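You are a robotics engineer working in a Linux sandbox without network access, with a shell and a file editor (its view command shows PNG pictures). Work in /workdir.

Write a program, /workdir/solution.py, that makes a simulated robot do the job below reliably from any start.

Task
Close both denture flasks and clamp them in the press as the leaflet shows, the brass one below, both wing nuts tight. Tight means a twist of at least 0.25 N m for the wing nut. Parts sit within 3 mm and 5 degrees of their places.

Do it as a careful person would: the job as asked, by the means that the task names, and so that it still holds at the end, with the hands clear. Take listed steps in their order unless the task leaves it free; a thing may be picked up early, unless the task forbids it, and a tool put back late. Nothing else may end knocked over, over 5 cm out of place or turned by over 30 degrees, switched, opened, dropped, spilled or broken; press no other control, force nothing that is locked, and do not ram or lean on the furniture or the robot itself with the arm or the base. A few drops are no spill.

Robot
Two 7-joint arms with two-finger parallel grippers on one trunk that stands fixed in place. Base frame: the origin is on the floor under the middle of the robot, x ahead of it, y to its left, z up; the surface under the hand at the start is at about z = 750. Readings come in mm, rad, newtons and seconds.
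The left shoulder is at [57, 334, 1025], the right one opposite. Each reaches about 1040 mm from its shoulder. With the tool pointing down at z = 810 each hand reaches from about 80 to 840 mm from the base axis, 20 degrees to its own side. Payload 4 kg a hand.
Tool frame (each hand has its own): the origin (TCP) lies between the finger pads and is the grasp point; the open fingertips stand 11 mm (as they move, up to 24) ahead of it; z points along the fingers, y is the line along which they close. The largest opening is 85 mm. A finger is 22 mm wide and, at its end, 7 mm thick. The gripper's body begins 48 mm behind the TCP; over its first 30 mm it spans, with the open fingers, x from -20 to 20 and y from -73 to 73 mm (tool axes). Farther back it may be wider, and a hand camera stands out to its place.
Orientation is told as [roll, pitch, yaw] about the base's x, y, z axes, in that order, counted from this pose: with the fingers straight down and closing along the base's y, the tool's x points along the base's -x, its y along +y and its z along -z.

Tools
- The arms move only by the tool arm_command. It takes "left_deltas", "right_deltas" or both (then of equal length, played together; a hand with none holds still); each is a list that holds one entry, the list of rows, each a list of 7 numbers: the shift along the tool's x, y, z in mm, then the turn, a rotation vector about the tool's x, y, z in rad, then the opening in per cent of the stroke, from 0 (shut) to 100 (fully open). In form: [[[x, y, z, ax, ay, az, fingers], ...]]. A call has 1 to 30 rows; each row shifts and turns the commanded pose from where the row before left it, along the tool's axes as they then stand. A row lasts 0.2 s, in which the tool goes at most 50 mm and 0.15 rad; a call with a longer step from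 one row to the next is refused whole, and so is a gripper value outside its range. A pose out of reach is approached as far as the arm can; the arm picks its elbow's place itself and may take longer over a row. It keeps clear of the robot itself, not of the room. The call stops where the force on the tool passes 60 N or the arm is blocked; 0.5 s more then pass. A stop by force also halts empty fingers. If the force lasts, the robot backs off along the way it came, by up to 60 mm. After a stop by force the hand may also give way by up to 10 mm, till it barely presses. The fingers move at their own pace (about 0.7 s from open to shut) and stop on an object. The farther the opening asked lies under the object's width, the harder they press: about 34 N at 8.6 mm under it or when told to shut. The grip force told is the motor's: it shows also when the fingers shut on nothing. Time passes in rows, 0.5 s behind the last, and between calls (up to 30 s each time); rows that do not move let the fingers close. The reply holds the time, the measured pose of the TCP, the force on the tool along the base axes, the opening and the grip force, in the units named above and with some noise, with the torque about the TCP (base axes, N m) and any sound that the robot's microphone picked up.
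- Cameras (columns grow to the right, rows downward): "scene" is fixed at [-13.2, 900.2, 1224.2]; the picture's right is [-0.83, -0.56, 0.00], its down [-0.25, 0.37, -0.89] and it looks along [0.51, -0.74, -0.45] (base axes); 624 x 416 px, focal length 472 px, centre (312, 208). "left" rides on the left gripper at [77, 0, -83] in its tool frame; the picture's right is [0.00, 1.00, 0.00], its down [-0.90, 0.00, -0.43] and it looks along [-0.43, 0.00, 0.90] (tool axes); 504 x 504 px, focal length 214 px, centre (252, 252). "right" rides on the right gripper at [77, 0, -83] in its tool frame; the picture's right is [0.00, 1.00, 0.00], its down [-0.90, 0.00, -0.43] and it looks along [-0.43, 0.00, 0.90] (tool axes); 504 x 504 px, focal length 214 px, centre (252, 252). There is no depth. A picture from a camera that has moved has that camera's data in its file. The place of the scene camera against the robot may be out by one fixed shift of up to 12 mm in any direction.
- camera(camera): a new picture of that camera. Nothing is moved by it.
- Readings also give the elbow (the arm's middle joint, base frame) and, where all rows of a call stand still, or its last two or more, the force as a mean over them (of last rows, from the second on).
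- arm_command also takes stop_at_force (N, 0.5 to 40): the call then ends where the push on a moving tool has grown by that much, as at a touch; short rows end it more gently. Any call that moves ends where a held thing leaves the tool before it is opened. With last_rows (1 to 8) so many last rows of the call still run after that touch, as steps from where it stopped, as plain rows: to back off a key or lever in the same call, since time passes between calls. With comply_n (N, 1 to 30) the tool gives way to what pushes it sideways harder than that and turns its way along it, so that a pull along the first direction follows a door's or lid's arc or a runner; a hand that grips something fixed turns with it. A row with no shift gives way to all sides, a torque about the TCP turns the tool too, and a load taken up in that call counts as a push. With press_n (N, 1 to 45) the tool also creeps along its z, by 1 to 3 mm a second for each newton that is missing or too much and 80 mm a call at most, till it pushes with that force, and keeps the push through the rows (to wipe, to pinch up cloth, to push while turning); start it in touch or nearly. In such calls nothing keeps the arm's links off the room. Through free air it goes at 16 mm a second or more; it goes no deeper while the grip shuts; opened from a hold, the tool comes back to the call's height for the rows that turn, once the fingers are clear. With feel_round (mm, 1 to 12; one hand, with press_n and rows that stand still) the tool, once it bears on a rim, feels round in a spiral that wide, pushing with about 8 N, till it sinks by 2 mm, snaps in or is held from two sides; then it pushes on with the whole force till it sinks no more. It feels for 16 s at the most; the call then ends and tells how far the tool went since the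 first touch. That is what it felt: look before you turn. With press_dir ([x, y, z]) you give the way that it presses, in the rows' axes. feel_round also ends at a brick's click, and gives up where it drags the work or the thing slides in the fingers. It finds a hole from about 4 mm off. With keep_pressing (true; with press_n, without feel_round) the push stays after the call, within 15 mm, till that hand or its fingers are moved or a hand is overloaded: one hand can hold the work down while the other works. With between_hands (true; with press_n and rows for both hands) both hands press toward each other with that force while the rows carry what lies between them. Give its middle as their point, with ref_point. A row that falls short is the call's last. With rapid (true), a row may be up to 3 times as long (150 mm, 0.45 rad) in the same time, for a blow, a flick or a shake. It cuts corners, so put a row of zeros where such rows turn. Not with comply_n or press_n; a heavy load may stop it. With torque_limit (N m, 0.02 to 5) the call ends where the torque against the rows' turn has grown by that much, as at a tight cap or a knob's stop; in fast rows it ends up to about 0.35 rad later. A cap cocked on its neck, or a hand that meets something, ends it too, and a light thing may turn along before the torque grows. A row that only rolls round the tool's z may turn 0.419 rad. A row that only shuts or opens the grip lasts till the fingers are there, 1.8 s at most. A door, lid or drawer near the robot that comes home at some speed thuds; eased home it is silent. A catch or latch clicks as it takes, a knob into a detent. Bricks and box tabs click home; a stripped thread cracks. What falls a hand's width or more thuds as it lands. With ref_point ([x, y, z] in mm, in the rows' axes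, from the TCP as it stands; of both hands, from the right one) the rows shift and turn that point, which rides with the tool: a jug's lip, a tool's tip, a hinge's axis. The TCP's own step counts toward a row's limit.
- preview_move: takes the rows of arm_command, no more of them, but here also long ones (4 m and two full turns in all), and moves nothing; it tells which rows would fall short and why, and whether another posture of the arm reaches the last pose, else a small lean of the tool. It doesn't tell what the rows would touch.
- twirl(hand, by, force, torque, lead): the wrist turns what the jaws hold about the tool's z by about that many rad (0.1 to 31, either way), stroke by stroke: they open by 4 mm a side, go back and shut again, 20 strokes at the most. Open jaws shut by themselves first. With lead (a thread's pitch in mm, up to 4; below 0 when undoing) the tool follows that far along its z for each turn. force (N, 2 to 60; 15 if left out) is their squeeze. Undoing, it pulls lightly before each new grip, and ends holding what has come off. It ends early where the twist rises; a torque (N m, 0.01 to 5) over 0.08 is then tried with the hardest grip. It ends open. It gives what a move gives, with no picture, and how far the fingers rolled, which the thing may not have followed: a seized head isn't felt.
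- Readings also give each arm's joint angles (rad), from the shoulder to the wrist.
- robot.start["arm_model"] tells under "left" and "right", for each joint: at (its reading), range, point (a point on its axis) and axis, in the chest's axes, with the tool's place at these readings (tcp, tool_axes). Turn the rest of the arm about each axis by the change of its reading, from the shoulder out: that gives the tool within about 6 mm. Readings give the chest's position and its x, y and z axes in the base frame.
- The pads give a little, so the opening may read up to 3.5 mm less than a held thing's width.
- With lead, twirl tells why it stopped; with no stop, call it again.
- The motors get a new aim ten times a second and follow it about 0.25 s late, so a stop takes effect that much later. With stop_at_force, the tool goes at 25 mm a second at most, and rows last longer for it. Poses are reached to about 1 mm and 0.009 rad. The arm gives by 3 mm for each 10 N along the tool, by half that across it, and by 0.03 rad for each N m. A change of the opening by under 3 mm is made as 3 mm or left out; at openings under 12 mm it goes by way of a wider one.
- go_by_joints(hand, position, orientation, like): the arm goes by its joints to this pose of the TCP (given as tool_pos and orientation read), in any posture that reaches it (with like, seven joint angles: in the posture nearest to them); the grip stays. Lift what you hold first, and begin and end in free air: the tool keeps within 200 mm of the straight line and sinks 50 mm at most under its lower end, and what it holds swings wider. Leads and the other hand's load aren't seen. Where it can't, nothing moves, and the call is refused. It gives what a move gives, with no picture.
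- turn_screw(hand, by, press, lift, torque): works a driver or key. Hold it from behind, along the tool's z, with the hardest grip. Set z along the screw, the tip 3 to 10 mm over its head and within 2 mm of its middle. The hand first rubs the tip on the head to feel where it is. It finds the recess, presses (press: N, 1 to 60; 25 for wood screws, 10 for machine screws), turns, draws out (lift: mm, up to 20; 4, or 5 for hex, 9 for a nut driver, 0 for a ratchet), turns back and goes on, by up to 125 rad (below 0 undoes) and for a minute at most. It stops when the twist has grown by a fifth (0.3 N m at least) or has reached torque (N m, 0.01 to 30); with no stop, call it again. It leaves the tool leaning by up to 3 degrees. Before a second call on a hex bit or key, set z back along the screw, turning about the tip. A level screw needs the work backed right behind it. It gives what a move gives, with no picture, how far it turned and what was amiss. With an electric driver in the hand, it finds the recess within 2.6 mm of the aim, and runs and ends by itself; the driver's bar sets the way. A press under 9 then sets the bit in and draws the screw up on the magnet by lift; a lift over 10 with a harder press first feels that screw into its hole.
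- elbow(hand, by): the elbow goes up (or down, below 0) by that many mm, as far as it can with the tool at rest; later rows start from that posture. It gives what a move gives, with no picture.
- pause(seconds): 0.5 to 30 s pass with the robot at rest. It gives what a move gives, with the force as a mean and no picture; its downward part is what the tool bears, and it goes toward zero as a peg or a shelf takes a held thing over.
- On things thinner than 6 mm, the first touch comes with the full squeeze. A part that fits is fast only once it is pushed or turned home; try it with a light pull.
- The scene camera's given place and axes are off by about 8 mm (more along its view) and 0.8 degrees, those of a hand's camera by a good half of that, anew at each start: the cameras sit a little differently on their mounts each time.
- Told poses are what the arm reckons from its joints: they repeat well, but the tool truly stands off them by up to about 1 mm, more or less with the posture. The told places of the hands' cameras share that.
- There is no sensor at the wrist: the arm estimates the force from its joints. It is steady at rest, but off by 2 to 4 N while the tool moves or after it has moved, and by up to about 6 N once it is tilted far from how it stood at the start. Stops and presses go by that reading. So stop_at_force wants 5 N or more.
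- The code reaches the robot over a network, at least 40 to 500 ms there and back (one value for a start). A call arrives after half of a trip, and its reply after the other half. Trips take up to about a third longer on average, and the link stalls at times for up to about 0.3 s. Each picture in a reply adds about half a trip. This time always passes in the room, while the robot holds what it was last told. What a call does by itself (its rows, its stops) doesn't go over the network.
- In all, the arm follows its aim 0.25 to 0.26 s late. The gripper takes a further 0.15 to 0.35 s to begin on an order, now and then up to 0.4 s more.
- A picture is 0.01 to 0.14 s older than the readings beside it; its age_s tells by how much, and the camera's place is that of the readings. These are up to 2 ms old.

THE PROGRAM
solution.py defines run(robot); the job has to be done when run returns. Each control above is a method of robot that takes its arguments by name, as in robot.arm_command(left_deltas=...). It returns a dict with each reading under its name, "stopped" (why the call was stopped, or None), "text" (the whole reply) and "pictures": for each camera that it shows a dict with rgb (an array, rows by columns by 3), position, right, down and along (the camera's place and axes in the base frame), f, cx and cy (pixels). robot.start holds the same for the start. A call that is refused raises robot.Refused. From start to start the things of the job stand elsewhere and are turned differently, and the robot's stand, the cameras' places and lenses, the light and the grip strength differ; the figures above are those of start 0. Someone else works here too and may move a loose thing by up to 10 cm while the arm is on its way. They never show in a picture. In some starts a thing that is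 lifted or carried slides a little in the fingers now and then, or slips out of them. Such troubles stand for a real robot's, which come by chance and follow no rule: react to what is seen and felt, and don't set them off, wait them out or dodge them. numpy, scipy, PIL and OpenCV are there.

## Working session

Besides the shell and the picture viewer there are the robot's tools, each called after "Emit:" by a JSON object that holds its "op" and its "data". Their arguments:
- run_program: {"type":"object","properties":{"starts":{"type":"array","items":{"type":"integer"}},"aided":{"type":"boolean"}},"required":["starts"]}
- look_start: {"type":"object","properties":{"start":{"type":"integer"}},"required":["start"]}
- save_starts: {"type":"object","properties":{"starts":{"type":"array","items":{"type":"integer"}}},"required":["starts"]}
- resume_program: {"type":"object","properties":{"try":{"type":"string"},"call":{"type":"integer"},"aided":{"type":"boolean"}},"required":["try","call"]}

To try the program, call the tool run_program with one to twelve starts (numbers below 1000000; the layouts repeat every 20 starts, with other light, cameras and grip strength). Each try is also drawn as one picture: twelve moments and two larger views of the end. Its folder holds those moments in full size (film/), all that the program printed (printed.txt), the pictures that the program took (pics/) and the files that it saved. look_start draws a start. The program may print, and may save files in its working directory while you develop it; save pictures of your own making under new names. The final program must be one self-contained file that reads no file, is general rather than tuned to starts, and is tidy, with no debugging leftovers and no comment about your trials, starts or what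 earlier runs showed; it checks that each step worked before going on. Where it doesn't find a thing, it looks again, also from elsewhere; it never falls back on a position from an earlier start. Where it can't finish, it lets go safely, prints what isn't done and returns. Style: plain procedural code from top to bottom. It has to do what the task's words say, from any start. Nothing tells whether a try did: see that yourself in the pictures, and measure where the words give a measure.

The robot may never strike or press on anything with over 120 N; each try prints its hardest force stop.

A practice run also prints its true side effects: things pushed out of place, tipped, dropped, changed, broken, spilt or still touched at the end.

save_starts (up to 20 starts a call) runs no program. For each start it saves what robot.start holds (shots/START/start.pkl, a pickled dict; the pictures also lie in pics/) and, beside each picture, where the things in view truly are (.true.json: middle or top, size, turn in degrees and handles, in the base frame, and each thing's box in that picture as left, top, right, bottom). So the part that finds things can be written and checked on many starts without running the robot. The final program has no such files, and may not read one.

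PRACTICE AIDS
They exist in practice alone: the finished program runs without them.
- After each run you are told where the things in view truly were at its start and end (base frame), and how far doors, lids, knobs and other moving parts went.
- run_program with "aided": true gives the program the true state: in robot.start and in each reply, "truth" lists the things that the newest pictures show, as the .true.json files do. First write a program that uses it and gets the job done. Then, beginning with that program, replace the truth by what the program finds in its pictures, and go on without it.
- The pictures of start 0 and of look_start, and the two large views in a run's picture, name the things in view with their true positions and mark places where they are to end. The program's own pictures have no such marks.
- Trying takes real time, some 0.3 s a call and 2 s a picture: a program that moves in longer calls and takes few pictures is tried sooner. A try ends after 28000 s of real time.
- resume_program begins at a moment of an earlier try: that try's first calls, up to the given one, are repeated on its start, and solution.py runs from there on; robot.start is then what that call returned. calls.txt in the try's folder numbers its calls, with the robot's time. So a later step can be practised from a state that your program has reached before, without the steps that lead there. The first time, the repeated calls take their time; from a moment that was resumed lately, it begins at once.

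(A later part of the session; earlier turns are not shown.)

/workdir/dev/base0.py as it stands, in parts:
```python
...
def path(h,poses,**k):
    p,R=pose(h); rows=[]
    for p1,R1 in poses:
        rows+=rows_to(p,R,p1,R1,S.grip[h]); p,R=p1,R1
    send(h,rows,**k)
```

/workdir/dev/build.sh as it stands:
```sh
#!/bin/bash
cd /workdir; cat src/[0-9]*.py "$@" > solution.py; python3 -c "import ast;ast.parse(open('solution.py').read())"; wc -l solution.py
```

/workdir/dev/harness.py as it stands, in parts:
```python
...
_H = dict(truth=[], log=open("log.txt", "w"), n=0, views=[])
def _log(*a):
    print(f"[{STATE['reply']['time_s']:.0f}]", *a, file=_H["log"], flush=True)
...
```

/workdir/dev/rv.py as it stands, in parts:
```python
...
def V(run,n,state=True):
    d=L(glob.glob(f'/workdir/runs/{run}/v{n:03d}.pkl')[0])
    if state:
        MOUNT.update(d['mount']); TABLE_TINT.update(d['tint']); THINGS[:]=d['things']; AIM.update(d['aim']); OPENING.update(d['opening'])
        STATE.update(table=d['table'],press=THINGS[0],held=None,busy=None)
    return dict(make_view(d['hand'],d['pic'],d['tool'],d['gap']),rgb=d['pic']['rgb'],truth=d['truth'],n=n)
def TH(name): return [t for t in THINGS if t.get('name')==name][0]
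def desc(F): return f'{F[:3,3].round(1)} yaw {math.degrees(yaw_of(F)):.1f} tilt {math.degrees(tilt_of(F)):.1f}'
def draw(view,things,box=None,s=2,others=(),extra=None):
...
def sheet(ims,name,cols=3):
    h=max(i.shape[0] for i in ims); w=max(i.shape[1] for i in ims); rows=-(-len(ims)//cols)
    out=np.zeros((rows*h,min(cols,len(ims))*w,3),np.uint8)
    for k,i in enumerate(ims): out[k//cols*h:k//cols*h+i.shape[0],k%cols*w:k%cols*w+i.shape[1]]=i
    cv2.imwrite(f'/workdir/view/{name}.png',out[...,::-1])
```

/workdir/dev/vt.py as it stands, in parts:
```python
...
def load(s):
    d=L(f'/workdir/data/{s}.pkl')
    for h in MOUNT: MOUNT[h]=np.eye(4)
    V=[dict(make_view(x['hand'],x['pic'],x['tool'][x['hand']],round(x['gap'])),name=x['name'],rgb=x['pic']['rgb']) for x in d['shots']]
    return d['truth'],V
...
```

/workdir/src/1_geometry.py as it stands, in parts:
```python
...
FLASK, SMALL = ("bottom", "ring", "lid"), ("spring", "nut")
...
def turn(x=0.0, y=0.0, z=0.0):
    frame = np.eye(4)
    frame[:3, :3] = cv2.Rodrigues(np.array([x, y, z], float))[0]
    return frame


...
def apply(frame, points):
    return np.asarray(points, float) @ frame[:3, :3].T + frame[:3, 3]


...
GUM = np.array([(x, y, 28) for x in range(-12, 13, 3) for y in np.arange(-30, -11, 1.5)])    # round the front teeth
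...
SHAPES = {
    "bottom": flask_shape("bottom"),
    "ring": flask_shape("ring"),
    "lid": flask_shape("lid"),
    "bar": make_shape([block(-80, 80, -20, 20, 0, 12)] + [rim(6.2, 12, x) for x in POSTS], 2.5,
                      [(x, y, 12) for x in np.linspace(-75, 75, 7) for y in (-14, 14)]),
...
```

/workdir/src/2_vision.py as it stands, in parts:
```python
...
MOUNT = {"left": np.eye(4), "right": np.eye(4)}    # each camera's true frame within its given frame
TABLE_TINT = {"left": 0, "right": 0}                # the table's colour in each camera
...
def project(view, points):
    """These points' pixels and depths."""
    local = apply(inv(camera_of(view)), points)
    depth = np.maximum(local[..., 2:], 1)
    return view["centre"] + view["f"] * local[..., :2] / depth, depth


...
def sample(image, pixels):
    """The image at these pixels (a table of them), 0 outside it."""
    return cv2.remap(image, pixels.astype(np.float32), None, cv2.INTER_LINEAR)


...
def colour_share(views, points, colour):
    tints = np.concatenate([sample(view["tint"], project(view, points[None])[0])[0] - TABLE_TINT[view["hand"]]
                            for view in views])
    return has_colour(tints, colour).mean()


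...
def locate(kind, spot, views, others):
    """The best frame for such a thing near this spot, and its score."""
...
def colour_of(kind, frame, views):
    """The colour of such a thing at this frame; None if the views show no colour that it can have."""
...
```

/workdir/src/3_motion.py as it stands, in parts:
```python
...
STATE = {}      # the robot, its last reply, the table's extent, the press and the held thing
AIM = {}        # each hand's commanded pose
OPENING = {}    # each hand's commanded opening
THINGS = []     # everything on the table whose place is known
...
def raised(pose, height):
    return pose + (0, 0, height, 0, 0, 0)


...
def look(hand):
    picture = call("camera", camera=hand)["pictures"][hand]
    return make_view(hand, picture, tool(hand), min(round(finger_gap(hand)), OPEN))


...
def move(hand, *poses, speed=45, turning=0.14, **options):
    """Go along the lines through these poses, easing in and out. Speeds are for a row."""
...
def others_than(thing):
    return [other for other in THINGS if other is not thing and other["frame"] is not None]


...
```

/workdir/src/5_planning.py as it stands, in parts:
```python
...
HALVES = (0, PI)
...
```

```bash
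cd /workdir; sed -n '/== first nut/,$p' runs/026_start20/log.txt | head -70 | cut -c1-230
```

```text
[492] inspect == first nut v78 ok s0.57 m0.58 err[ 0.7 -0.   0. ] y-1 t0/0 
[492] choose left cost0.6 w21 pick[363.7 246.  786.7   1.9   0.   -0. ] put[455.8 181.3 961.7   2.1   0.   -0. ] 
[500] settle v79 s0.55 err[ 0.8 -0.1 -0. ] y-0 t0/0 
[507] see_held v80 s0.57/0.57 gap20.6 fz-0.8 slid[ 0.  -0.5 -0.3] rot[ 0.  -0.2 -0.5] err[ 1.  -0.   0.3] y-0 t0/1 z33.3 
[512] see_held v81 s0.55/0.55 gap20.6 fz1.8 slid[ 0.4 -0.3 -0.3] rot[-0.  -0.  -0.5] err[0.3 0.4 0.1] y-0 t0/1 z197.1 
[512] refit_press s0.75 err[ 1.   0.1 -0. ] y-0 t0/0 
[516] see_held v82 s0.55/0.53 gap20.6 fz8.7 slid[ 1.1 -0.7 -0.4] rot[-0. -0.  0.] err[ 1.1 -0.3  0.6] y-1 t0/0 z183.6 
[523]    stop {'press_n': 8, 'feel_round': 3, 'press_dir': [-0.0, 0.0029999955000020247, 0.9999955000033749]} stopped in row 2 (left hand): it sank and bears again, or is held from two sides; the commanded pose is now th
[523] see_held v83 s0.58/0.52 gap20.6 fz3.4 slid[ 1.  -0.7 -0.7] rot[-0.1 -0.1  0.2] err[ 1.  -0.1  0.4] y-0 t1/0 z183.4 
[523] sits_on True [-0.2  0.2  0.4] y-0.3 t0.8 
[536] start_thread False [455.5 184.5 948.9] [-0.1, 1.8, 0.3] 
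[538] see_held v84 s0.23/0.19 gap20.6 fz1.4 slid[-0.8 -0.6 -1.1] rot[-0.1 -0.1  1. ] err[ 1.  -0.8  0.1] y33 t1/1 z196.1 
[543] see_held v85 s0.21/0.19 gap20.6 fz0.5 slid[-0.8 -0.6 -1.1] rot[-0.1 -0.1  1. ] err[ 0.3  1.1 -0.2] y33 t0/1 z194.8 
[543] refit_press s0.02 err[-86.  -39.9  -0. ] y-80 t0/0 
[546] see_held v86 s0.20/0.27 gap20.6 fz1.1 slid[-0.8 -0.6 -1.1] rot[-0.1 -0.1  1. ] err[ 0.3  0.5 -0.1] y32 t0/1 z178.9 
[561] see_held v87 s0.21/0.38 gap20.6 fz10.6 slid[ 1.6 -3.8  7.9] rot[-0.   9.2  0.2] err[ 3.1  2.2 -9. ] y33 t10/1 z136.2 
[561] sits_on False [  8.   -2.3 -47. ] y4.7 t9.6 
[564] see_held v88 s0.10/0.19 gap20.6 fz0.6 slid[ 1.6 -3.8  7.9] rot[-0.   9.2  0.2] err[ 3.6  1.7 -9.3] y33 t9/1 z192.9 
[567] see_held v89 s0.11/0.26 gap20.6 fz0.4 slid[-2.4 -0.7 -0.2] rot[ 0.2 -4.3  4.2] err[-0.1  1.5 -1.2] y30 t14/9 z201.2 
[567] refit_press s0.05 err[-86.  -39.9  -0. ] y-80 t0/0 
[571] see_held v90 s0.20/0.19 gap20.6 fz1.5 slid[-2.4 -0.7 -0.2] rot[ 0.2 -4.3  4.2] err[ 0.2  1.4 -0.7] y29 t0/5 z177.3 
[591] see_held v91 s0.29/0.29 gap20.6 fz7.3 slid[-2.7 -1.1 -0.2] rot[ 0.  -4.3  0.8] err[ 0.1  1.6 -0.9] y33 t1/5 z143.1 
[591] sits_on False [  5.4   0.3 -39.9] y6.6 t0.8 
[594] see_held v92 s0.21/0.19 gap20.6 fz0.1 slid[-2.7 -1.1 -0.2] rot[ 0.  -4.3  0.8] err[ 0.2  1.1 -1.2] y32 t0/5 z193.8 
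[595] see_held v93 s0.22/0.20 gap20.6 fz2.2 slid[-2.4 -1.1 -0.3] rot[ 0.  -4.2  2. ] err[ 0.7  1.  -0.4] y31 t1/5 z193.6 
[595] refit_press s0.01 err[-86.  -39.9  -0. ] y-80 t0/0 
[599] see_held v94 s0.23/0.25 gap20.6 fz-0.5 slid[-2.  -1.  -0.5] rot[ 0.1 -4.2  5.4] err[ 0.4  0.7 -0.7] y27 t1/5 z178.3 
[607]    stop {'press_n': 8, 'feel_round': 3, 'press_dir': [-0.07293518110673816, 0.0049866626374277905, 0.9973242163673097]} stopped in row 2 (left hand): it sank and bears again, or is held from two sides; the commanded pose is 
[607] see_held v95 s0.23/0.23 gap20.6 fz3.5 slid[-2.  -1.  -0.7] rot[-0.  -4.1  0.7] err[ 0.7  1.1 -0.8] y32 t1/5 z145.2 
[607] sits_on True [  1.7   2.9 -37.8] y4.2 t1.4 
[620] start_thread False [453.9 189.7 923.5] [2.8, 8.5, -5.1] 
[623] see_held v96 s0.23/0.23 gap20.6 fz0.2 slid[-2.8 -0.5 -0.9] rot[ 0. -4.  2.] err[ 2.5  0.1 -1.1] y31 t7/5 z198.0 
[623] TROUBLE it does not go into its place v96 ['_run_code', '<module>', 'run', 'install', 'move_part', 'set_in_press']
[635] see_held v97 s0.19/0.21 gap20.6 fz2.5 slid[-2.8 -0.5 -0.9] rot[ 0. -4.  2.] err[-1.2 -1.  -1.8] y31 t4/0 z28.2 
[642] let_go done 
[652] inspect == first nut v99 ok s0.53 m0.54 err[1.4 0.3 0. ] y-0 t0/0 
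[652] choose left cost0.6 w21 pick[341.4 165.3 778.7   0.2   0.    0. ] put[456.1 181.1 961.7   0.5   0.   -0. ] 
[661] settle v100 s0.57 err[ 1.3  0.1 -0. ] y-0 t0/0 
[668] see_held v101 s0.66/0.63 gap20.6 fz-0.6 slid[-0.7  0.3  0.4] rot[-0.2 -0.3  0.1] err[ 0.8 -0.5 -0.3] y-1 t0/0 z24.7 
[673] see_held v102 s0.62/0.60 gap20.6 fz0.7 slid[-1.3  0.3 -0. ] rot[-0.2 -0.4 -0.3] err[0.7 0.3 0.5] y0 t0/0 z197.5 
[673] refit_press s0.05 err[-78.  -29.9  -0. ] y-88 t0/0 
[676] see_held v103 s0.59/0.61 gap20.6 fz1.1 slid[-0.6  0.2  0.1] rot[-0.2 -0.5 -0.2] err[ 0.8 -0.5  0.3] y-0 t0/0 z180.3 
[696] see_held v104 s0.52/0.48 gap20.6 fz9.0 slid[-0.9  0.1  0.1] rot[-0.3 -0.5  0.3] err[ 0.7 -0.3 -0.1] y-0 t1/1 z143.9 
[696] sits_on True [  2.6  -0.7 -39.1] y-2.1 t0.9 
[711]    stop {'stop_at_force': 6} stopped in row 9 (left hand): the force on the tool changed by as much as was asked; the commanded pose now li
[712] start_thread True [465.4 192.4 918.9] [2.0, 0.0, 0.7] 
[714]     heard thud
[733]    stop {'torque_limit': 0.3} stopped in row 8 (left hand): the torque grew by the amount asked; the commanded pose is now the measured one
[737] settle v105 s0.19 err[ 14.6  -3.7 141.8] y49 t12/90 
[737] sits_on False [  8.6  24.1 -44.2] y80.4 t11.9 
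[761] inspect == first nut v109 ok s0.53 m0.53 err[-0.1  0.1 -2.9] y-3 t85/90 cpu10
[761] choose none 
[761] choose none 
[761] TROUBLE there is no way to take it v109 ['_run_module_as_main', '_run_code', '<module>', 'run', 'install', 'move_part']
[761] let_go done 
[769] inspect == first nut v111 ok s0.61 m0.59 err[ 0.7 -0.1 -0.5] y-2 t87/90 
[769] choose none 
[769] choose none 
[769] TROUBLE there is no way to take it v111 ['_run_module_as_main', '_run_code', '<module>', 'run', 'install', 'move_part']
[769] let_go done 
[778] inspect == first nut v113 ok s0.58 m0.57 err[ 0.6 -0.1 -0.1] y-1 t87/90 
[778] choose none 
[778] choose none 
[778] TROUBLE there is no way to take it v113 ['_run_module_as_main', '_run_code', '<module>', 'run', 'install', 'move_part']
[778] let_go done 
[787] inspect == first nut v115 ok s0.58 m0.58 err[ 0.5 -0.  -0. ] y-1 t87/90 
[787] choose none 
[787] choose none 
[787] TROUBLE there is no way to take it v115 ['_run_module_as_main', '_run_code', '<module>', 'run', 'install', 'move_part']
[787] let_go done 
```

```bash
cd /workdir; ls runs/026_start20 | grep -v pkl; awk '$0 ~ /5(1[0-9]|2[0-9]|3[0-9])\.[0-9]/' runs/026_start20/calls.txt | cut -c1-200 | head -30; ls runs/026_start20/film; cat > /tmp/a.py <<'E'
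exec(open('/workdir/dev/rv.py').read())
ims=[]
for n in (82,83,84,85):
    v=V('026_start20',n); print(n,AIM['left'],[(t['name'],t['centre'],t.get('yaw'),t.get('tilt')) for t in v['truth'] if 'press' in t['name'] or 'nut' in t['name']])
    ims.append(v['rgb'])
sheet(ims,'a',2)
E
python3 /tmp/a.py
```

```text
calls.txt
film
film.png
log.txt
pics
printed.txt
solution.py
226 512.2 s arm_command
227 512.3 s camera
228 513.7 s arm_command
229 515.7 s arm_command
230 515.9 s camera
231 522.9 s arm_command
232 523.1 s camera
233 526.4 s arm_command
234 533.0 s arm_command
235 533.9 s arm_command
236 536.3 s arm_command
237 538.2 s arm_command
238 538.3 s camera
00_0s.png
01_31s.png
02_62s.png
03_116s.png
04_151s.png
05_201s.png
06_268s.png
07_337s.png
08_424s.png
09_533s.png
10_665s.png
11_809s.png
82 [455.63 181.33 958.42   2.08   0.    -0.  ] [('flask press', [455.0, 115.0, 843.0], -90.0, 0), ('pressure bar', [455.0, 115.0, 896.0], 90.0, 0), ('press spring', [456.0, 48.0, 913.0], 35.0, 0), ('press spring', [456.0, 181.0, 913.0], 137.0, 0), ('wing nut', [297.0, 557.0, 759.0], 12.0, 124), ('wing nut', [455.0, 181.0, 946.0], -60.0, 0), ('flask press leaflet', [739.0, 102.0, 883.0], -91.0, 0)]
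83 [454.6  181.4  961.4    2.09  -0.    -0.02] [('flask press', [455.0, 115.0, 843.0], -90.0, 0), ('pressure bar', [455.0, 115.0, 896.0], 90.0, 0), ('press spring', [456.0, 49.0, 913.0], 35.0, 0), ('press spring', [456.0, 181.0, 913.0], 137.0, 0), ('wing nut', [297.0, 557.0, 759.0], 12.0, 124), ('wing nut', [455.0, 181.0, 946.0], -60.0, 0), ('flask press leaflet', [739.0, 102.0, 883.0], -91.0, 0)]
84 [455.5  184.5  975.06   0.76  -0.    -0.02] [('flask press', [542.0, 155.0, 843.0], -10.0, 0), ('pressure bar', [542.0, 154.0, 896.0], 170.0, 0), ('press spring', [607.0, 142.0, 913.0], 119.0, 0), ('press spring', [477.0, 166.0, 913.0], -113.0, 0), ('wing nut', [297.0, 557.0, 759.0], 12.0, 124), ('wing nut', [455.0, 182.0, 959.0], -170.0, 1), ('flask press leaflet', [739.0, 102.0, 883.0], -91.0, 0)]
85 [455.67 179.08 973.82   2.11   0.    -0.  ] [('flask press', [542.0, 155.0, 843.0], -10.0, 0), ('pressure bar', [542.0, 154.0, 896.0], 170.0, 0), ('press spring', [607.0, 142.0, 913.0], 119.0, 0), ('press spring', [477.0, 166.0, 913.0], -113.0, 0), ('wing nut', [297.0, 557.0, 759.0], 12.0, 124), ('wing nut', [455.0, 177.0, 958.0], -93.0, 1), ('flask press leaflet', [739.0, 102.0, 883.0], -91.0, 0)]
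```

View /workdir/view/a.png

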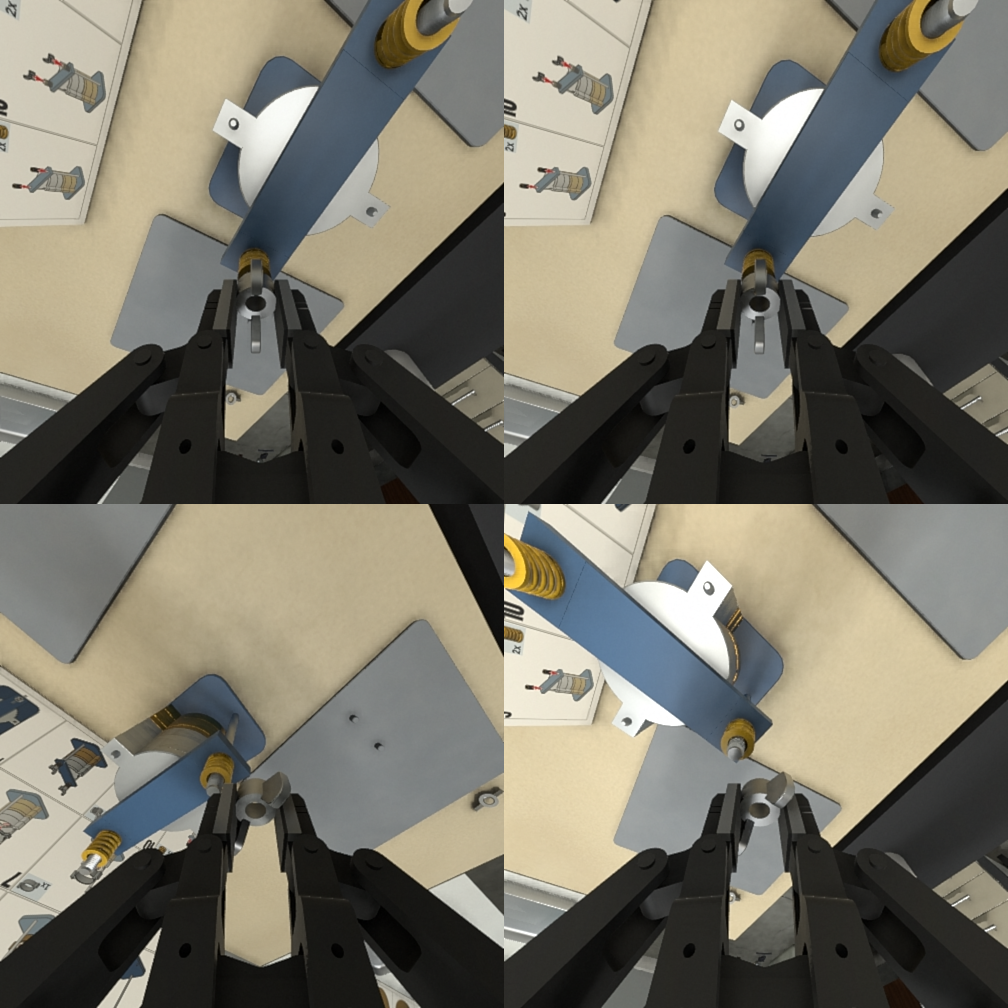

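```bash
cd /workdir
cat > dev/resume.py <<'E'

def _restore(robot, run, n, held=None, hand=None):
    d = _pk.load(open(f"/workdir/runs/{run}/v{n:03d}.pkl", "rb"))
    MOUNT.update(d["mount"]); TABLE_TINT.update(d["tint"]); THINGS[:] = d["things"]; AIM.update(d["aim"]); OPENING.update(d["opening"])
    STATE.update(robot=robot, reply=robot.start, table=d["table"], press=THINGS[0], held=None, busy=hand)
    if held: STATE["held"] = [t for t in THINGS if t.get("name") == held][0]
    _H["truth"] = d["truth"]; _H["score"] = _H["mscore"] = 0
def _st(hand, label=""):
    look(hand); r = STATE["reply"]
    ts = [(t["name"].split()[-1][:3], t["centre"], t["yaw"], t["tilt"]) for t in _H["truth"] if t["name"] in ("flask press", "pressure bar") or "nut" in t["name"] and t["centre"][2] > 850]
    _log(label, "tcp", np.array(r[hand + "_tool_pos"]), f"yaw{AIM[hand][3]:.2f}", "F", r[hand + "_wrist_force"], "Mz", r[hand + "_moment"][2], "gap", r[hand + "_finger_gap"], *ts)
E
cat > /tmp/e.py <<'E'
def run(robot):
    _restore(robot, "026_start20", 83, "first nut", "left"); h = "left"
    _st(h, "start")
    for k in range(6):
        s = move(h, AIM[h] + (0, 0, 0, 0.12, 0, 0), turning=0.1, torque_limit=0.25); _st(h, f"back {s}")
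        if s: break
    for k in range(6):
        s = move(h, AIM[h] - (0, 0, 0, 0.35, 0, 0), turning=0.2, torque_limit=0.25); _st(h, f"fwd {s}")
    a = AIM[h].copy()
    for dz in (1.5, 3, 5):
        move(h, raised(a, dz)); _st(h, f"pull {dz}")
    move(h, a)
E
dev/build.sh dev/harness.py dev/resume.py /tmp/e.py
```

```text
1492 solution.py
```

Emit:
{"op": "resume_program", "data": {"try": "026_start20", "call": 232, "aided": true}}

```text
start 20: the program ran to its end; ended at 553 s after 32 calls; force stops 0; side effects: flasks nut is still touched; picture: runs/027_start20/film.png
truly, at the start (base frame, mm): flask press middle [455.0, 115.0, 843.0], turned -90.0 degrees; brass flask bottom middle [318.0, 453.0, 778.0], turned -89.0 degrees; brass flask ring middle [574.0, 505.0, 772.0], turned -12.0 degrees; brass flask lid middle [461.0, 314.0, 766.0], turned 17.0 degrees; alloy flask bottom middle [295.0, 126.0, 770.0], turned -40.0 degrees; alloy flask ring middle [279.0, -65.0, 775.0], turned -4.0 degrees; alloy flask lid middle [524.0, -237.0, 766.0], turned -108.0 degrees; pressure bar middle [314.0, -260.0, 770.0], turned 114.0 degrees; press spring middle [380.0, 562.0, 761.0], turned 32.0 degrees; press spring middle [566.0, 44.0, 761.0], turned 133.0 degrees; wing nut middle [297.0, 557.0, 759.0], turned 12.0 degrees; wing nut middle [363.0, 246.0, 771.0], turned -69.0 degrees; left flask board middle [403.0, 384.0, 760.0], turned -89.0 degrees; flask press leaflet middle [739.0, 102.0, 883.0], turned -91.0 degrees; right flask board middle [412.0, -157.0, 758.0], turned -94.0 degrees
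truly, at the end (base frame, mm): flask press middle [455.0, 115.0, 843.0], turned -90.0 degrees; brass flask bottom middle [455.0, 115.0, 786.0], turned -90.0 degrees; brass flask ring middle [456.0, 115.0, 807.0], turned -90.0 degrees; brass flask lid middle [456.0, 115.0, 826.0], turned 90.0 degrees; alloy flask bottom middle [456.0, 115.0, 848.0], turned -90.0 degrees; alloy flask ring middle [455.0, 114.0, 869.0], turned -90.0 degrees; alloy flask lid middle [455.0, 114.0, 888.0], turned -90.0 degrees; pressure bar middle [455.0, 115.0, 896.0], turned 90.0 degrees; press spring middle [456.0, 49.0, 913.0], turned 35.0 degrees; press spring middle [456.0, 181.0, 913.0], turned 137.0 degrees; wing nut middle [297.0, 557.0, 759.0], turned 12.0 degrees; wing nut middle [455.0, 181.0, 945.0], turned -177.0 degrees; left flask board middle [403.0, 384.0, 760.0], turned -89.0 degrees; flask press leaflet middle [739.0, 102.0, 883.0], turned -91.0 degrees; right flask board middle [412.0, -157.0, 758.0], turned -94.0 degrees
```

```bash
cd /workdir; cut -c1-260 runs/027_start20/log.txt
```

```text
[523] start tcp [454.6 181.4 961.1] yaw2.09 F [2.5, 0.4, 2.8] Mz -0.04 gap 20.6 ('pre', [455.0, 115.0, 843.0], -90.0, 0) ('bar', [455.0, 115.0, 896.0], 90.0, 0) ('nut', [455.0, 181.0, 946.0], -60.0, 0)
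[525] back False tcp [454.5 181.5 961.1] yaw2.21 F [3.8, 0.5, 0.4] Mz -0.01 gap 20.6 ('pre', [455.0, 115.0, 843.0], -90.0, 0) ('bar', [455.0, 115.0, 896.0], 90.0, 0) ('nut', [455.0, 181.0, 946.0], -58.0, 0)
[527] back False tcp [454.5 181.2 961.1] yaw2.33 F [1.9, -1.4, 0.2] Mz 0.01 gap 20.3 ('pre', [455.0, 115.0, 843.0], -90.0, 0) ('bar', [455.0, 115.0, 896.0], 90.0, 0) ('nut', [455.0, 181.0, 946.0], -58.0, 0)
[530] back False tcp [454.7 181.  961.1] yaw2.45 F [2.7, 0.7, 1.1] Mz -0.18 gap 20.3 ('pre', [455.0, 115.0, 843.0], -90.0, 0) ('bar', [455.0, 115.0, 896.0], 90.0, 0) ('nut', [455.0, 181.0, 946.0], -58.0, 0)
[532] back False tcp [454.6 181.1 961. ] yaw2.57 F [1.5, 0.5, 0.3] Mz -0.23 gap 20.6 ('pre', [455.0, 115.0, 843.0], -90.0, 0) ('bar', [455.0, 115.0, 896.0], 90.0, 0) ('nut', [455.0, 181.0, 946.0], -58.0, 0)
[534] back False tcp [454.5 181.  960.9] yaw2.69 F [2.0, 1.0, 2.0] Mz -0.11 gap 20.6 ('pre', [455.0, 115.0, 843.0], -90.0, 0) ('bar', [455.0, 115.0, 896.0], 90.0, 0) ('nut', [455.0, 181.0, 946.0], -58.0, 0)
[536]    stop {'torque_limit': 0.25} stopped in row 4 (left hand): the torque grew by the amount asked; the commanded pose is now the measured one
[536] back True tcp [455.1 180.7 961.1] yaw2.74 F [3.5, 0.0, 1.8] Mz -0.02 gap 20.6 ('pre', [455.0, 115.0, 843.0], -90.0, 0) ('bar', [455.0, 115.0, 896.0], 90.0, 0) ('nut', [455.0, 181.0, 946.0], -58.0, 0)
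[538] fwd False tcp [455.1 180.7 961. ] yaw2.39 F [2.4, -0.7, 1.5] Mz 0.16 gap 20.6 ('pre', [455.0, 115.0, 843.0], -90.0, 0) ('bar', [455.0, 115.0, 896.0], 90.0, 0) ('nut', [455.0, 181.0, 946.0], -77.0, 0)
[540] fwd False tcp [455.1 180.8 960.9] yaw2.04 F [2.2, -1.9, 0.8] Mz 0.12 gap 20.6 ('pre', [455.0, 115.0, 843.0], -90.0, 0) ('bar', [455.0, 115.0, 896.0], 90.0, 0) ('nut', [455.0, 181.0, 946.0], -97.0, 0)
[541] fwd False tcp [455.2 180.7 960.8] yaw1.69 F [2.5, 0.1, 0.9] Mz 0.07 gap 20.6 ('pre', [455.0, 115.0, 843.0], -90.0, 0) ('bar', [455.0, 115.0, 896.0], 90.0, 0) ('nut', [455.0, 181.0, 946.0], -117.0, 0)
[544] fwd False tcp [455.2 180.8 960.7] yaw1.34 F [1.1, -2.1, -2.1] Mz 0.06 gap 20.6 ('pre', [455.0, 115.0, 843.0], -90.0, 0) ('bar', [455.0, 115.0, 896.0], 90.0, 0) ('nut', [455.0, 181.0, 946.0], -136.0, 0)
[546] fwd False tcp [455.3 180.8 960.6] yaw0.99 F [2.2, -2.8, -0.8] Mz 0.0 gap 20.6 ('pre', [455.0, 115.0, 843.0], -90.0, 0) ('bar', [455.0, 115.0, 896.0], 90.0, 0) ('nut', [455.0, 181.0, 945.0], -157.0, 0)
[548] fwd False tcp [455.2 180.8 960.4] yaw0.64 F [2.7, -0.4, -3.1] Mz 0.14 gap 20.6 ('pre', [455.0, 115.0, 843.0], -90.0, 0) ('bar', [455.0, 115.0, 896.0], 90.0, 0) ('nut', [455.0, 181.0, 945.0], -177.0, 0)
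[549] pull 1.5 tcp [455.2 180.8 960.4] yaw0.64 F [2.4, -0.3, -4.3] Mz 0.09 gap 20.6 ('pre', [455.0, 115.0, 843.0], -90.0, 0) ('bar', [455.0, 115.0, 896.0], 90.0, 0) ('nut', [455.0, 181.0, 945.0], -177.0, 0)
[550] pull 3 tcp [455.2 180.8 960.5] yaw0.64 F [2.7, -0.8, -10.0] Mz 0.1 gap 20.6 ('pre', [455.0, 115.0, 843.0], -90.0, 0) ('bar', [455.0, 115.0, 896.0], 90.0, 0) ('nut', [455.0, 181.0, 945.0], -177.0, 0)
[551] pull 5 tcp [455.2 180.8 960.5] yaw0.64 F [2.6, -1.0, -16.2] Mz 0.12 gap 20.6 ('pre', [455.0, 115.0, 843.0], -90.0, 0) ('bar', [455.0, 115.0, 896.0], 90.0, 0) ('nut', [455.0, 181.0, 945.0], -177.0, 0)
```

```bash
cd /workdir
cat > /tmp/a.py <<'E'
exec(open('/workdir/dev/rv.py').read())
ims=[]
for run in ('026_start26','026_start21'):
    import re
    n=int(re.search(r'alloy bottom v(\d+) FAIL',open(f'/workdir/runs/{run}/log.txt').read()).group(1))
    vs=[V(run,n-1),V(run,n)]; t=TH('alloy bottom'); o=others_than(t)
    F,s=locate('bottom',t['frame'][:2,3],vs,o)
    pr=apply(F,SHAPES['bottom']['probes'])
    print(run,s,desc(F),colour_of('bottom',F,vs),'pink',colour_share(vs,apply(F,GUM),'pink'),'brass',colour_share(vs,pr,'brass'),'grey',colour_share(vs,pr,'grey'),TABLE_TINT)
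    for v in vs:
        tt=sample(v['tint'],project(v,apply(F,GUM)[None])[0])[0]-TABLE_TINT[v['hand']]
        print(np.percentile(tt[:,0],[50,70,80,90,98]),np.percentile(tt[:,1],[10,50,90]))
        tt=sample(v['tint'],project(v,pr[None])[0])[0]-TABLE_TINT[v['hand']]; print(' probes',np.percentile(tt[:,0],[10,50,90]),np.percentile(tt[:,1],[10,50,90]))
        ims.append(draw(v,[('bottom',F)],400,2,extra=apply(F,GUM)[::3]))
sheet(ims,'a',2)
E
python3 /tmp/a.py
```

```text
026_start26 0.6835032659143535 [387.2 -60.9 757.9] yaw -46.9 tilt 0.4 grey pink 0.29914529914529914 brass 0.0 grey 1.0 {'left': array([0.08, 0.12, 5.17], dtype=float32), 'right': array([0.06, 0.13, 5.05], dtype=float32)}
[0.05 0.2  0.32 0.45 0.52] [-0.14 -0.08  0.01]
 probes [-0.08 -0.07 -0.05] [-0.17 -0.15 -0.12]
[0.06 0.21 0.26 0.41 0.49] [-0.16 -0.09  0.  ]
 probes [-0.08 -0.08 -0.07] [-0.17 -0.16 -0.12]
026_start21 0.748116657765547 [ 307.4 -132.3  757.2] yaw -169.8 tilt 0.2 grey pink 0.3162393162393162 brass 0.0 grey 1.0 {'left': array([0.08, 0.21, 5.27], dtype=float32), 'right': array([0.09, 0.22, 5.16], dtype=float32)}
[0.06 0.22 0.37 0.45 0.47] [-0.15 -0.09  0.02]
 probes [-0.09 -0.08 -0.07] [-0.21 -0.18 -0.16]
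[0.07 0.21 0.32 0.42 0.51] [-0.15 -0.09 -0.01]
 probes [-0.09 -0.08 -0.07] [-0.18 -0.17 -0.16]
```

View /workdir/view/a.png

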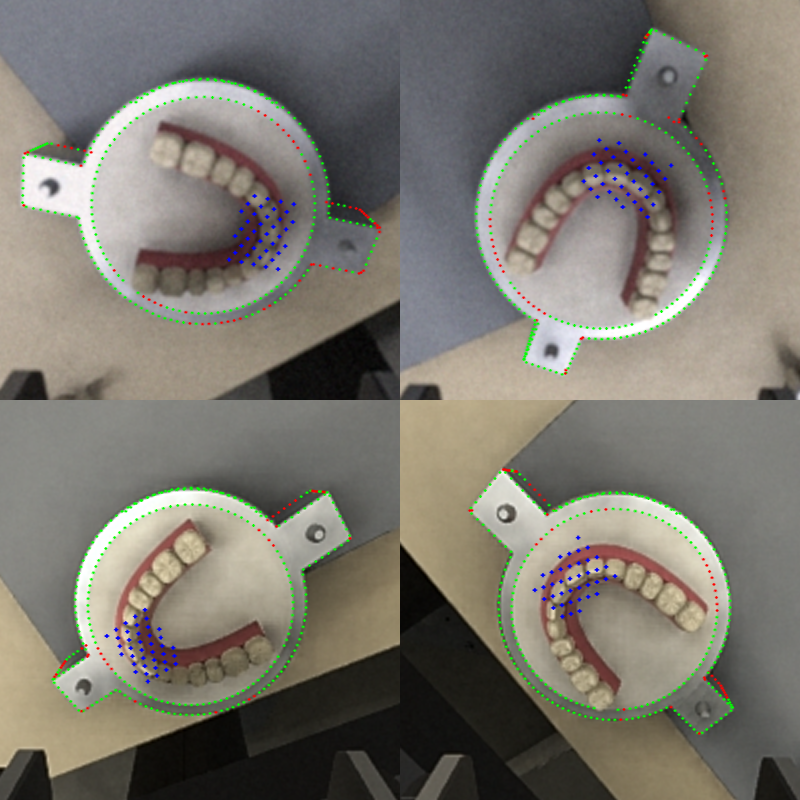

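```bash
cd /workdir; cat > /tmp/a.py <<'E'
exec(open('/workdir/dev/rv.py').read())
import re
for run in ('026_start26','026_start21'):
    n=int(re.search(r'alloy bottom v(\d+) FAIL',open(f'/workdir/runs/{run}/log.txt').read()).group(1))
    vs=[V(run,n-1),V(run,n)]; t=TH('alloy bottom'); o=others_than(t)
    for k in FLASK:
        F,s=locate(k,t['frame'][:2,3],vs,o); print(run,k,round(s,2),desc(F),colour_of(k,F,vs),[round(colour_share(vs,apply(F@turn(z=h),GUM),'pink'),2) for h in HALVES])
E
python3 /tmp/a.py; cat > /tmp/b.py <<'E'
import sys; sys.path.insert(0,'/workdir')
import glob,json
for s in range(20):
    T={}
    for f in glob.glob(f'/workdir/shots/{s}/pics/*.true.json'):
        d=json.load(open(f)); d=d if isinstance(d,list) else d.get('things',d)
        for t in d: T[(t['name'],tuple(t['centre']))]=t
    print(s,' '.join(f"{''.join(w[0] for w in n.split())}({c[0]:.0f},{c[1]:.0f}{',T%d'%t['tilt'] if t.get('tilt',0)>8 else ''})" for (n,c),t in sorted(T.items()) if 'board' not in n and 'leaflet' not in n))
E
python3 /tmp/b.py
```

```text
026_start26 bottom 0.68 [387.2 -60.9 757.9] yaw -46.9 tilt 0.4 grey [np.float64(0.3), np.float64(0.0)]
026_start26 ring 0.53 [387.6 -60.7 752.1] yaw 133.1 tilt 1.5 grey [np.float64(0.0), np.float64(0.29)]
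026_start26 lid 0.71 [387.2 -61.1 772.2] yaw 133.1 tilt 0.5 grey [np.float64(0.04), np.float64(0.24)]
026_start21 bottom 0.75 [ 307.4 -132.3  757.2] yaw -169.8 tilt 0.2 grey [np.float64(0.32), np.float64(0.0)]
026_start21 ring 0.53 [ 301.1 -134.2  755.5] yaw 10.0 tilt 15.6 grey [np.float64(0.0), np.float64(0.34)]
026_start21 lid 0.77 [ 307.4 -132.3  771.3] yaw 10.2 tilt 0.5 grey [np.float64(0.03), np.float64(0.24)]
0 afb(295,126) afl(524,-237) afr(279,-65) bfb(318,453) bfl(461,314) bfr(574,505) fp(455,115) ps(380,562) ps(566,44) pb(314,-260,T10) wn(297,557,T124) wn(363,246)
1 afb(307,-132) afl(503,-335,T10) afr(521,-155) bfb(314,481) bfl(528,271) bfr(522,508) fp(516,96) ps(348,58) ps(408,229,T90) pb(330,-341) wn(327,213) wn(362,352)
2 afb(381,-170) afl(586,-288) afr(571,-119) bfb(332,472) bfl(570,278) bfr(571,419) fp(588,64) ps(579,182,T90) ps(746,407) pb(389,-338) wn(445,31) wn(445,121)
3 afb(297,-65) afl(539,-292,T10) afr(472,-113) bfb(277,523) bfl(499,320) bfr(589,470) fp(443,113) ps(320,53) ps(332,216) pb(399,-291) wn(332,162) wn(422,583)
4 afb(299,12) afl(519,-290) afr(532,-115) bfb(281,246,T10) bfl(472,292) bfr(579,486) fp(464,102) ps(479,420) ps(571,134) pb(328,-224) wn(248,91) wn(350,560)
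5 afb(457,-180) afl(653,-353) afr(610,-157) bfb(485,443) bfl(617,235) bfr(668,506) fp(633,61) ps(359,309) ps(682,370) pb(472,-347) wn(411,232) wn(501,66)
6 afb(388,-60) afl(651,-298) afr(613,-83) bfb(342,421) bfl(580,309) bfr(599,493) fp(582,105) ps(354,192) ps(469,109) pb(370,-229) wn(333,66) wn(340,289)
7 afb(317,-318) afl(556,-317) afr(541,-114) bfb(349,593) bfl(522,361) bfr(534,544) fp(475,129) ps(337,460) ps(352,79) pb(430,-310) wn(326,153) wn(347,295)
8 afb(297,-89) afl(566,-296) afr(506,-147) bfb(346,448) bfl(487,273) bfr(499,411) fp(495,111) ps(329,276) ps(391,599) pb(405,-294) wn(243,131) wn(302,329)
9 afb(321,-40) afl(602,-382) afr(332,-268) bfb(363,345) bfl(570,192) bfr(587,354) fp(493,-24) ps(476,175) ps(625,-88) pb(357,-494) wn(270,195) wn(298,82)
10 afb(299,-98) afl(545,-364) afr(492,-156) bfb(284,428) bfl(476,252) bfr(514,450) fp(482,51) ps(320,142) ps(344,231) pb(350,-372) wn(297,203) wn(346,7)
11 afb(312,-107) afl(484,-338) afr(477,-102) bfb(321,537) bfl(481,310) bfr(525,519) fp(442,113) ps(314,52) ps(319,196) pb(334,-296) wn(291,135) wn(384,347)
12 afb(289,-157,T9) afl(585,-121) afr(308,49) bfb(311,209) bfl(529,299) bfr(601,434) fp(492,59) ps(388,-29) ps(471,523) pb(615,-365) wn(408,549) wn(628,136)
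13 afb(444,-123) afl(552,-352) afr(598,-116) bfb(463,481) bfl(589,274) bfr(657,557) fp(591,84) ps(447,127) ps(709,357) pb(371,-288) wn(366,359) wn(465,79)
14 afb(347,-121,T11) afl(615,-301) afr(485,-116) bfb(424,103) bfl(580,241) bfr(682,408) fp(583,55) ps(370,503,T90) ps(638,534) pb(372,-286,T11) wn(344,-4) wn(409,412)
15 afb(352,-108) afl(595,-413) afr(576,-193) bfb(419,284) bfl(603,205) bfr(638,337) fp(585,22) ps(393,0) ps(403,451,T90) pb(434,-358,T11) wn(323,249) wn(375,91)
16 afb(295,-1) afl(413,-213) afr(521,-59) bfb(373,443) bfl(455,322) bfr(518,485) fp(489,108) ps(301,174) ps(382,590) pb(274,-231,T13) wn(198,434) wn(368,137)
17 afb(276,-31) afl(490,-305) afr(536,-112) bfb(406,564,T10) bfl(282,180) bfr(587,490) fp(458,117) ps(318,438) ps(502,351) pb(422,-78) wn(244,389) wn(305,79)
18 afb(301,-196) afl(559,-317) afr(505,-160) bfb(288,438) bfl(479,260) bfr(467,461) fp(477,52) ps(273,56) ps(400,285) pb(398,-369) wn(300,204,T90) wn(338,57)
19 afb(445,-162) afl(695,-303) afr(633,-142) bfb(458,528) bfl(430,127) bfr(616,535) fp(591,62) ps(372,413) ps(462,-29) pb(431,-363) wn(552,235) wn(667,286)
```

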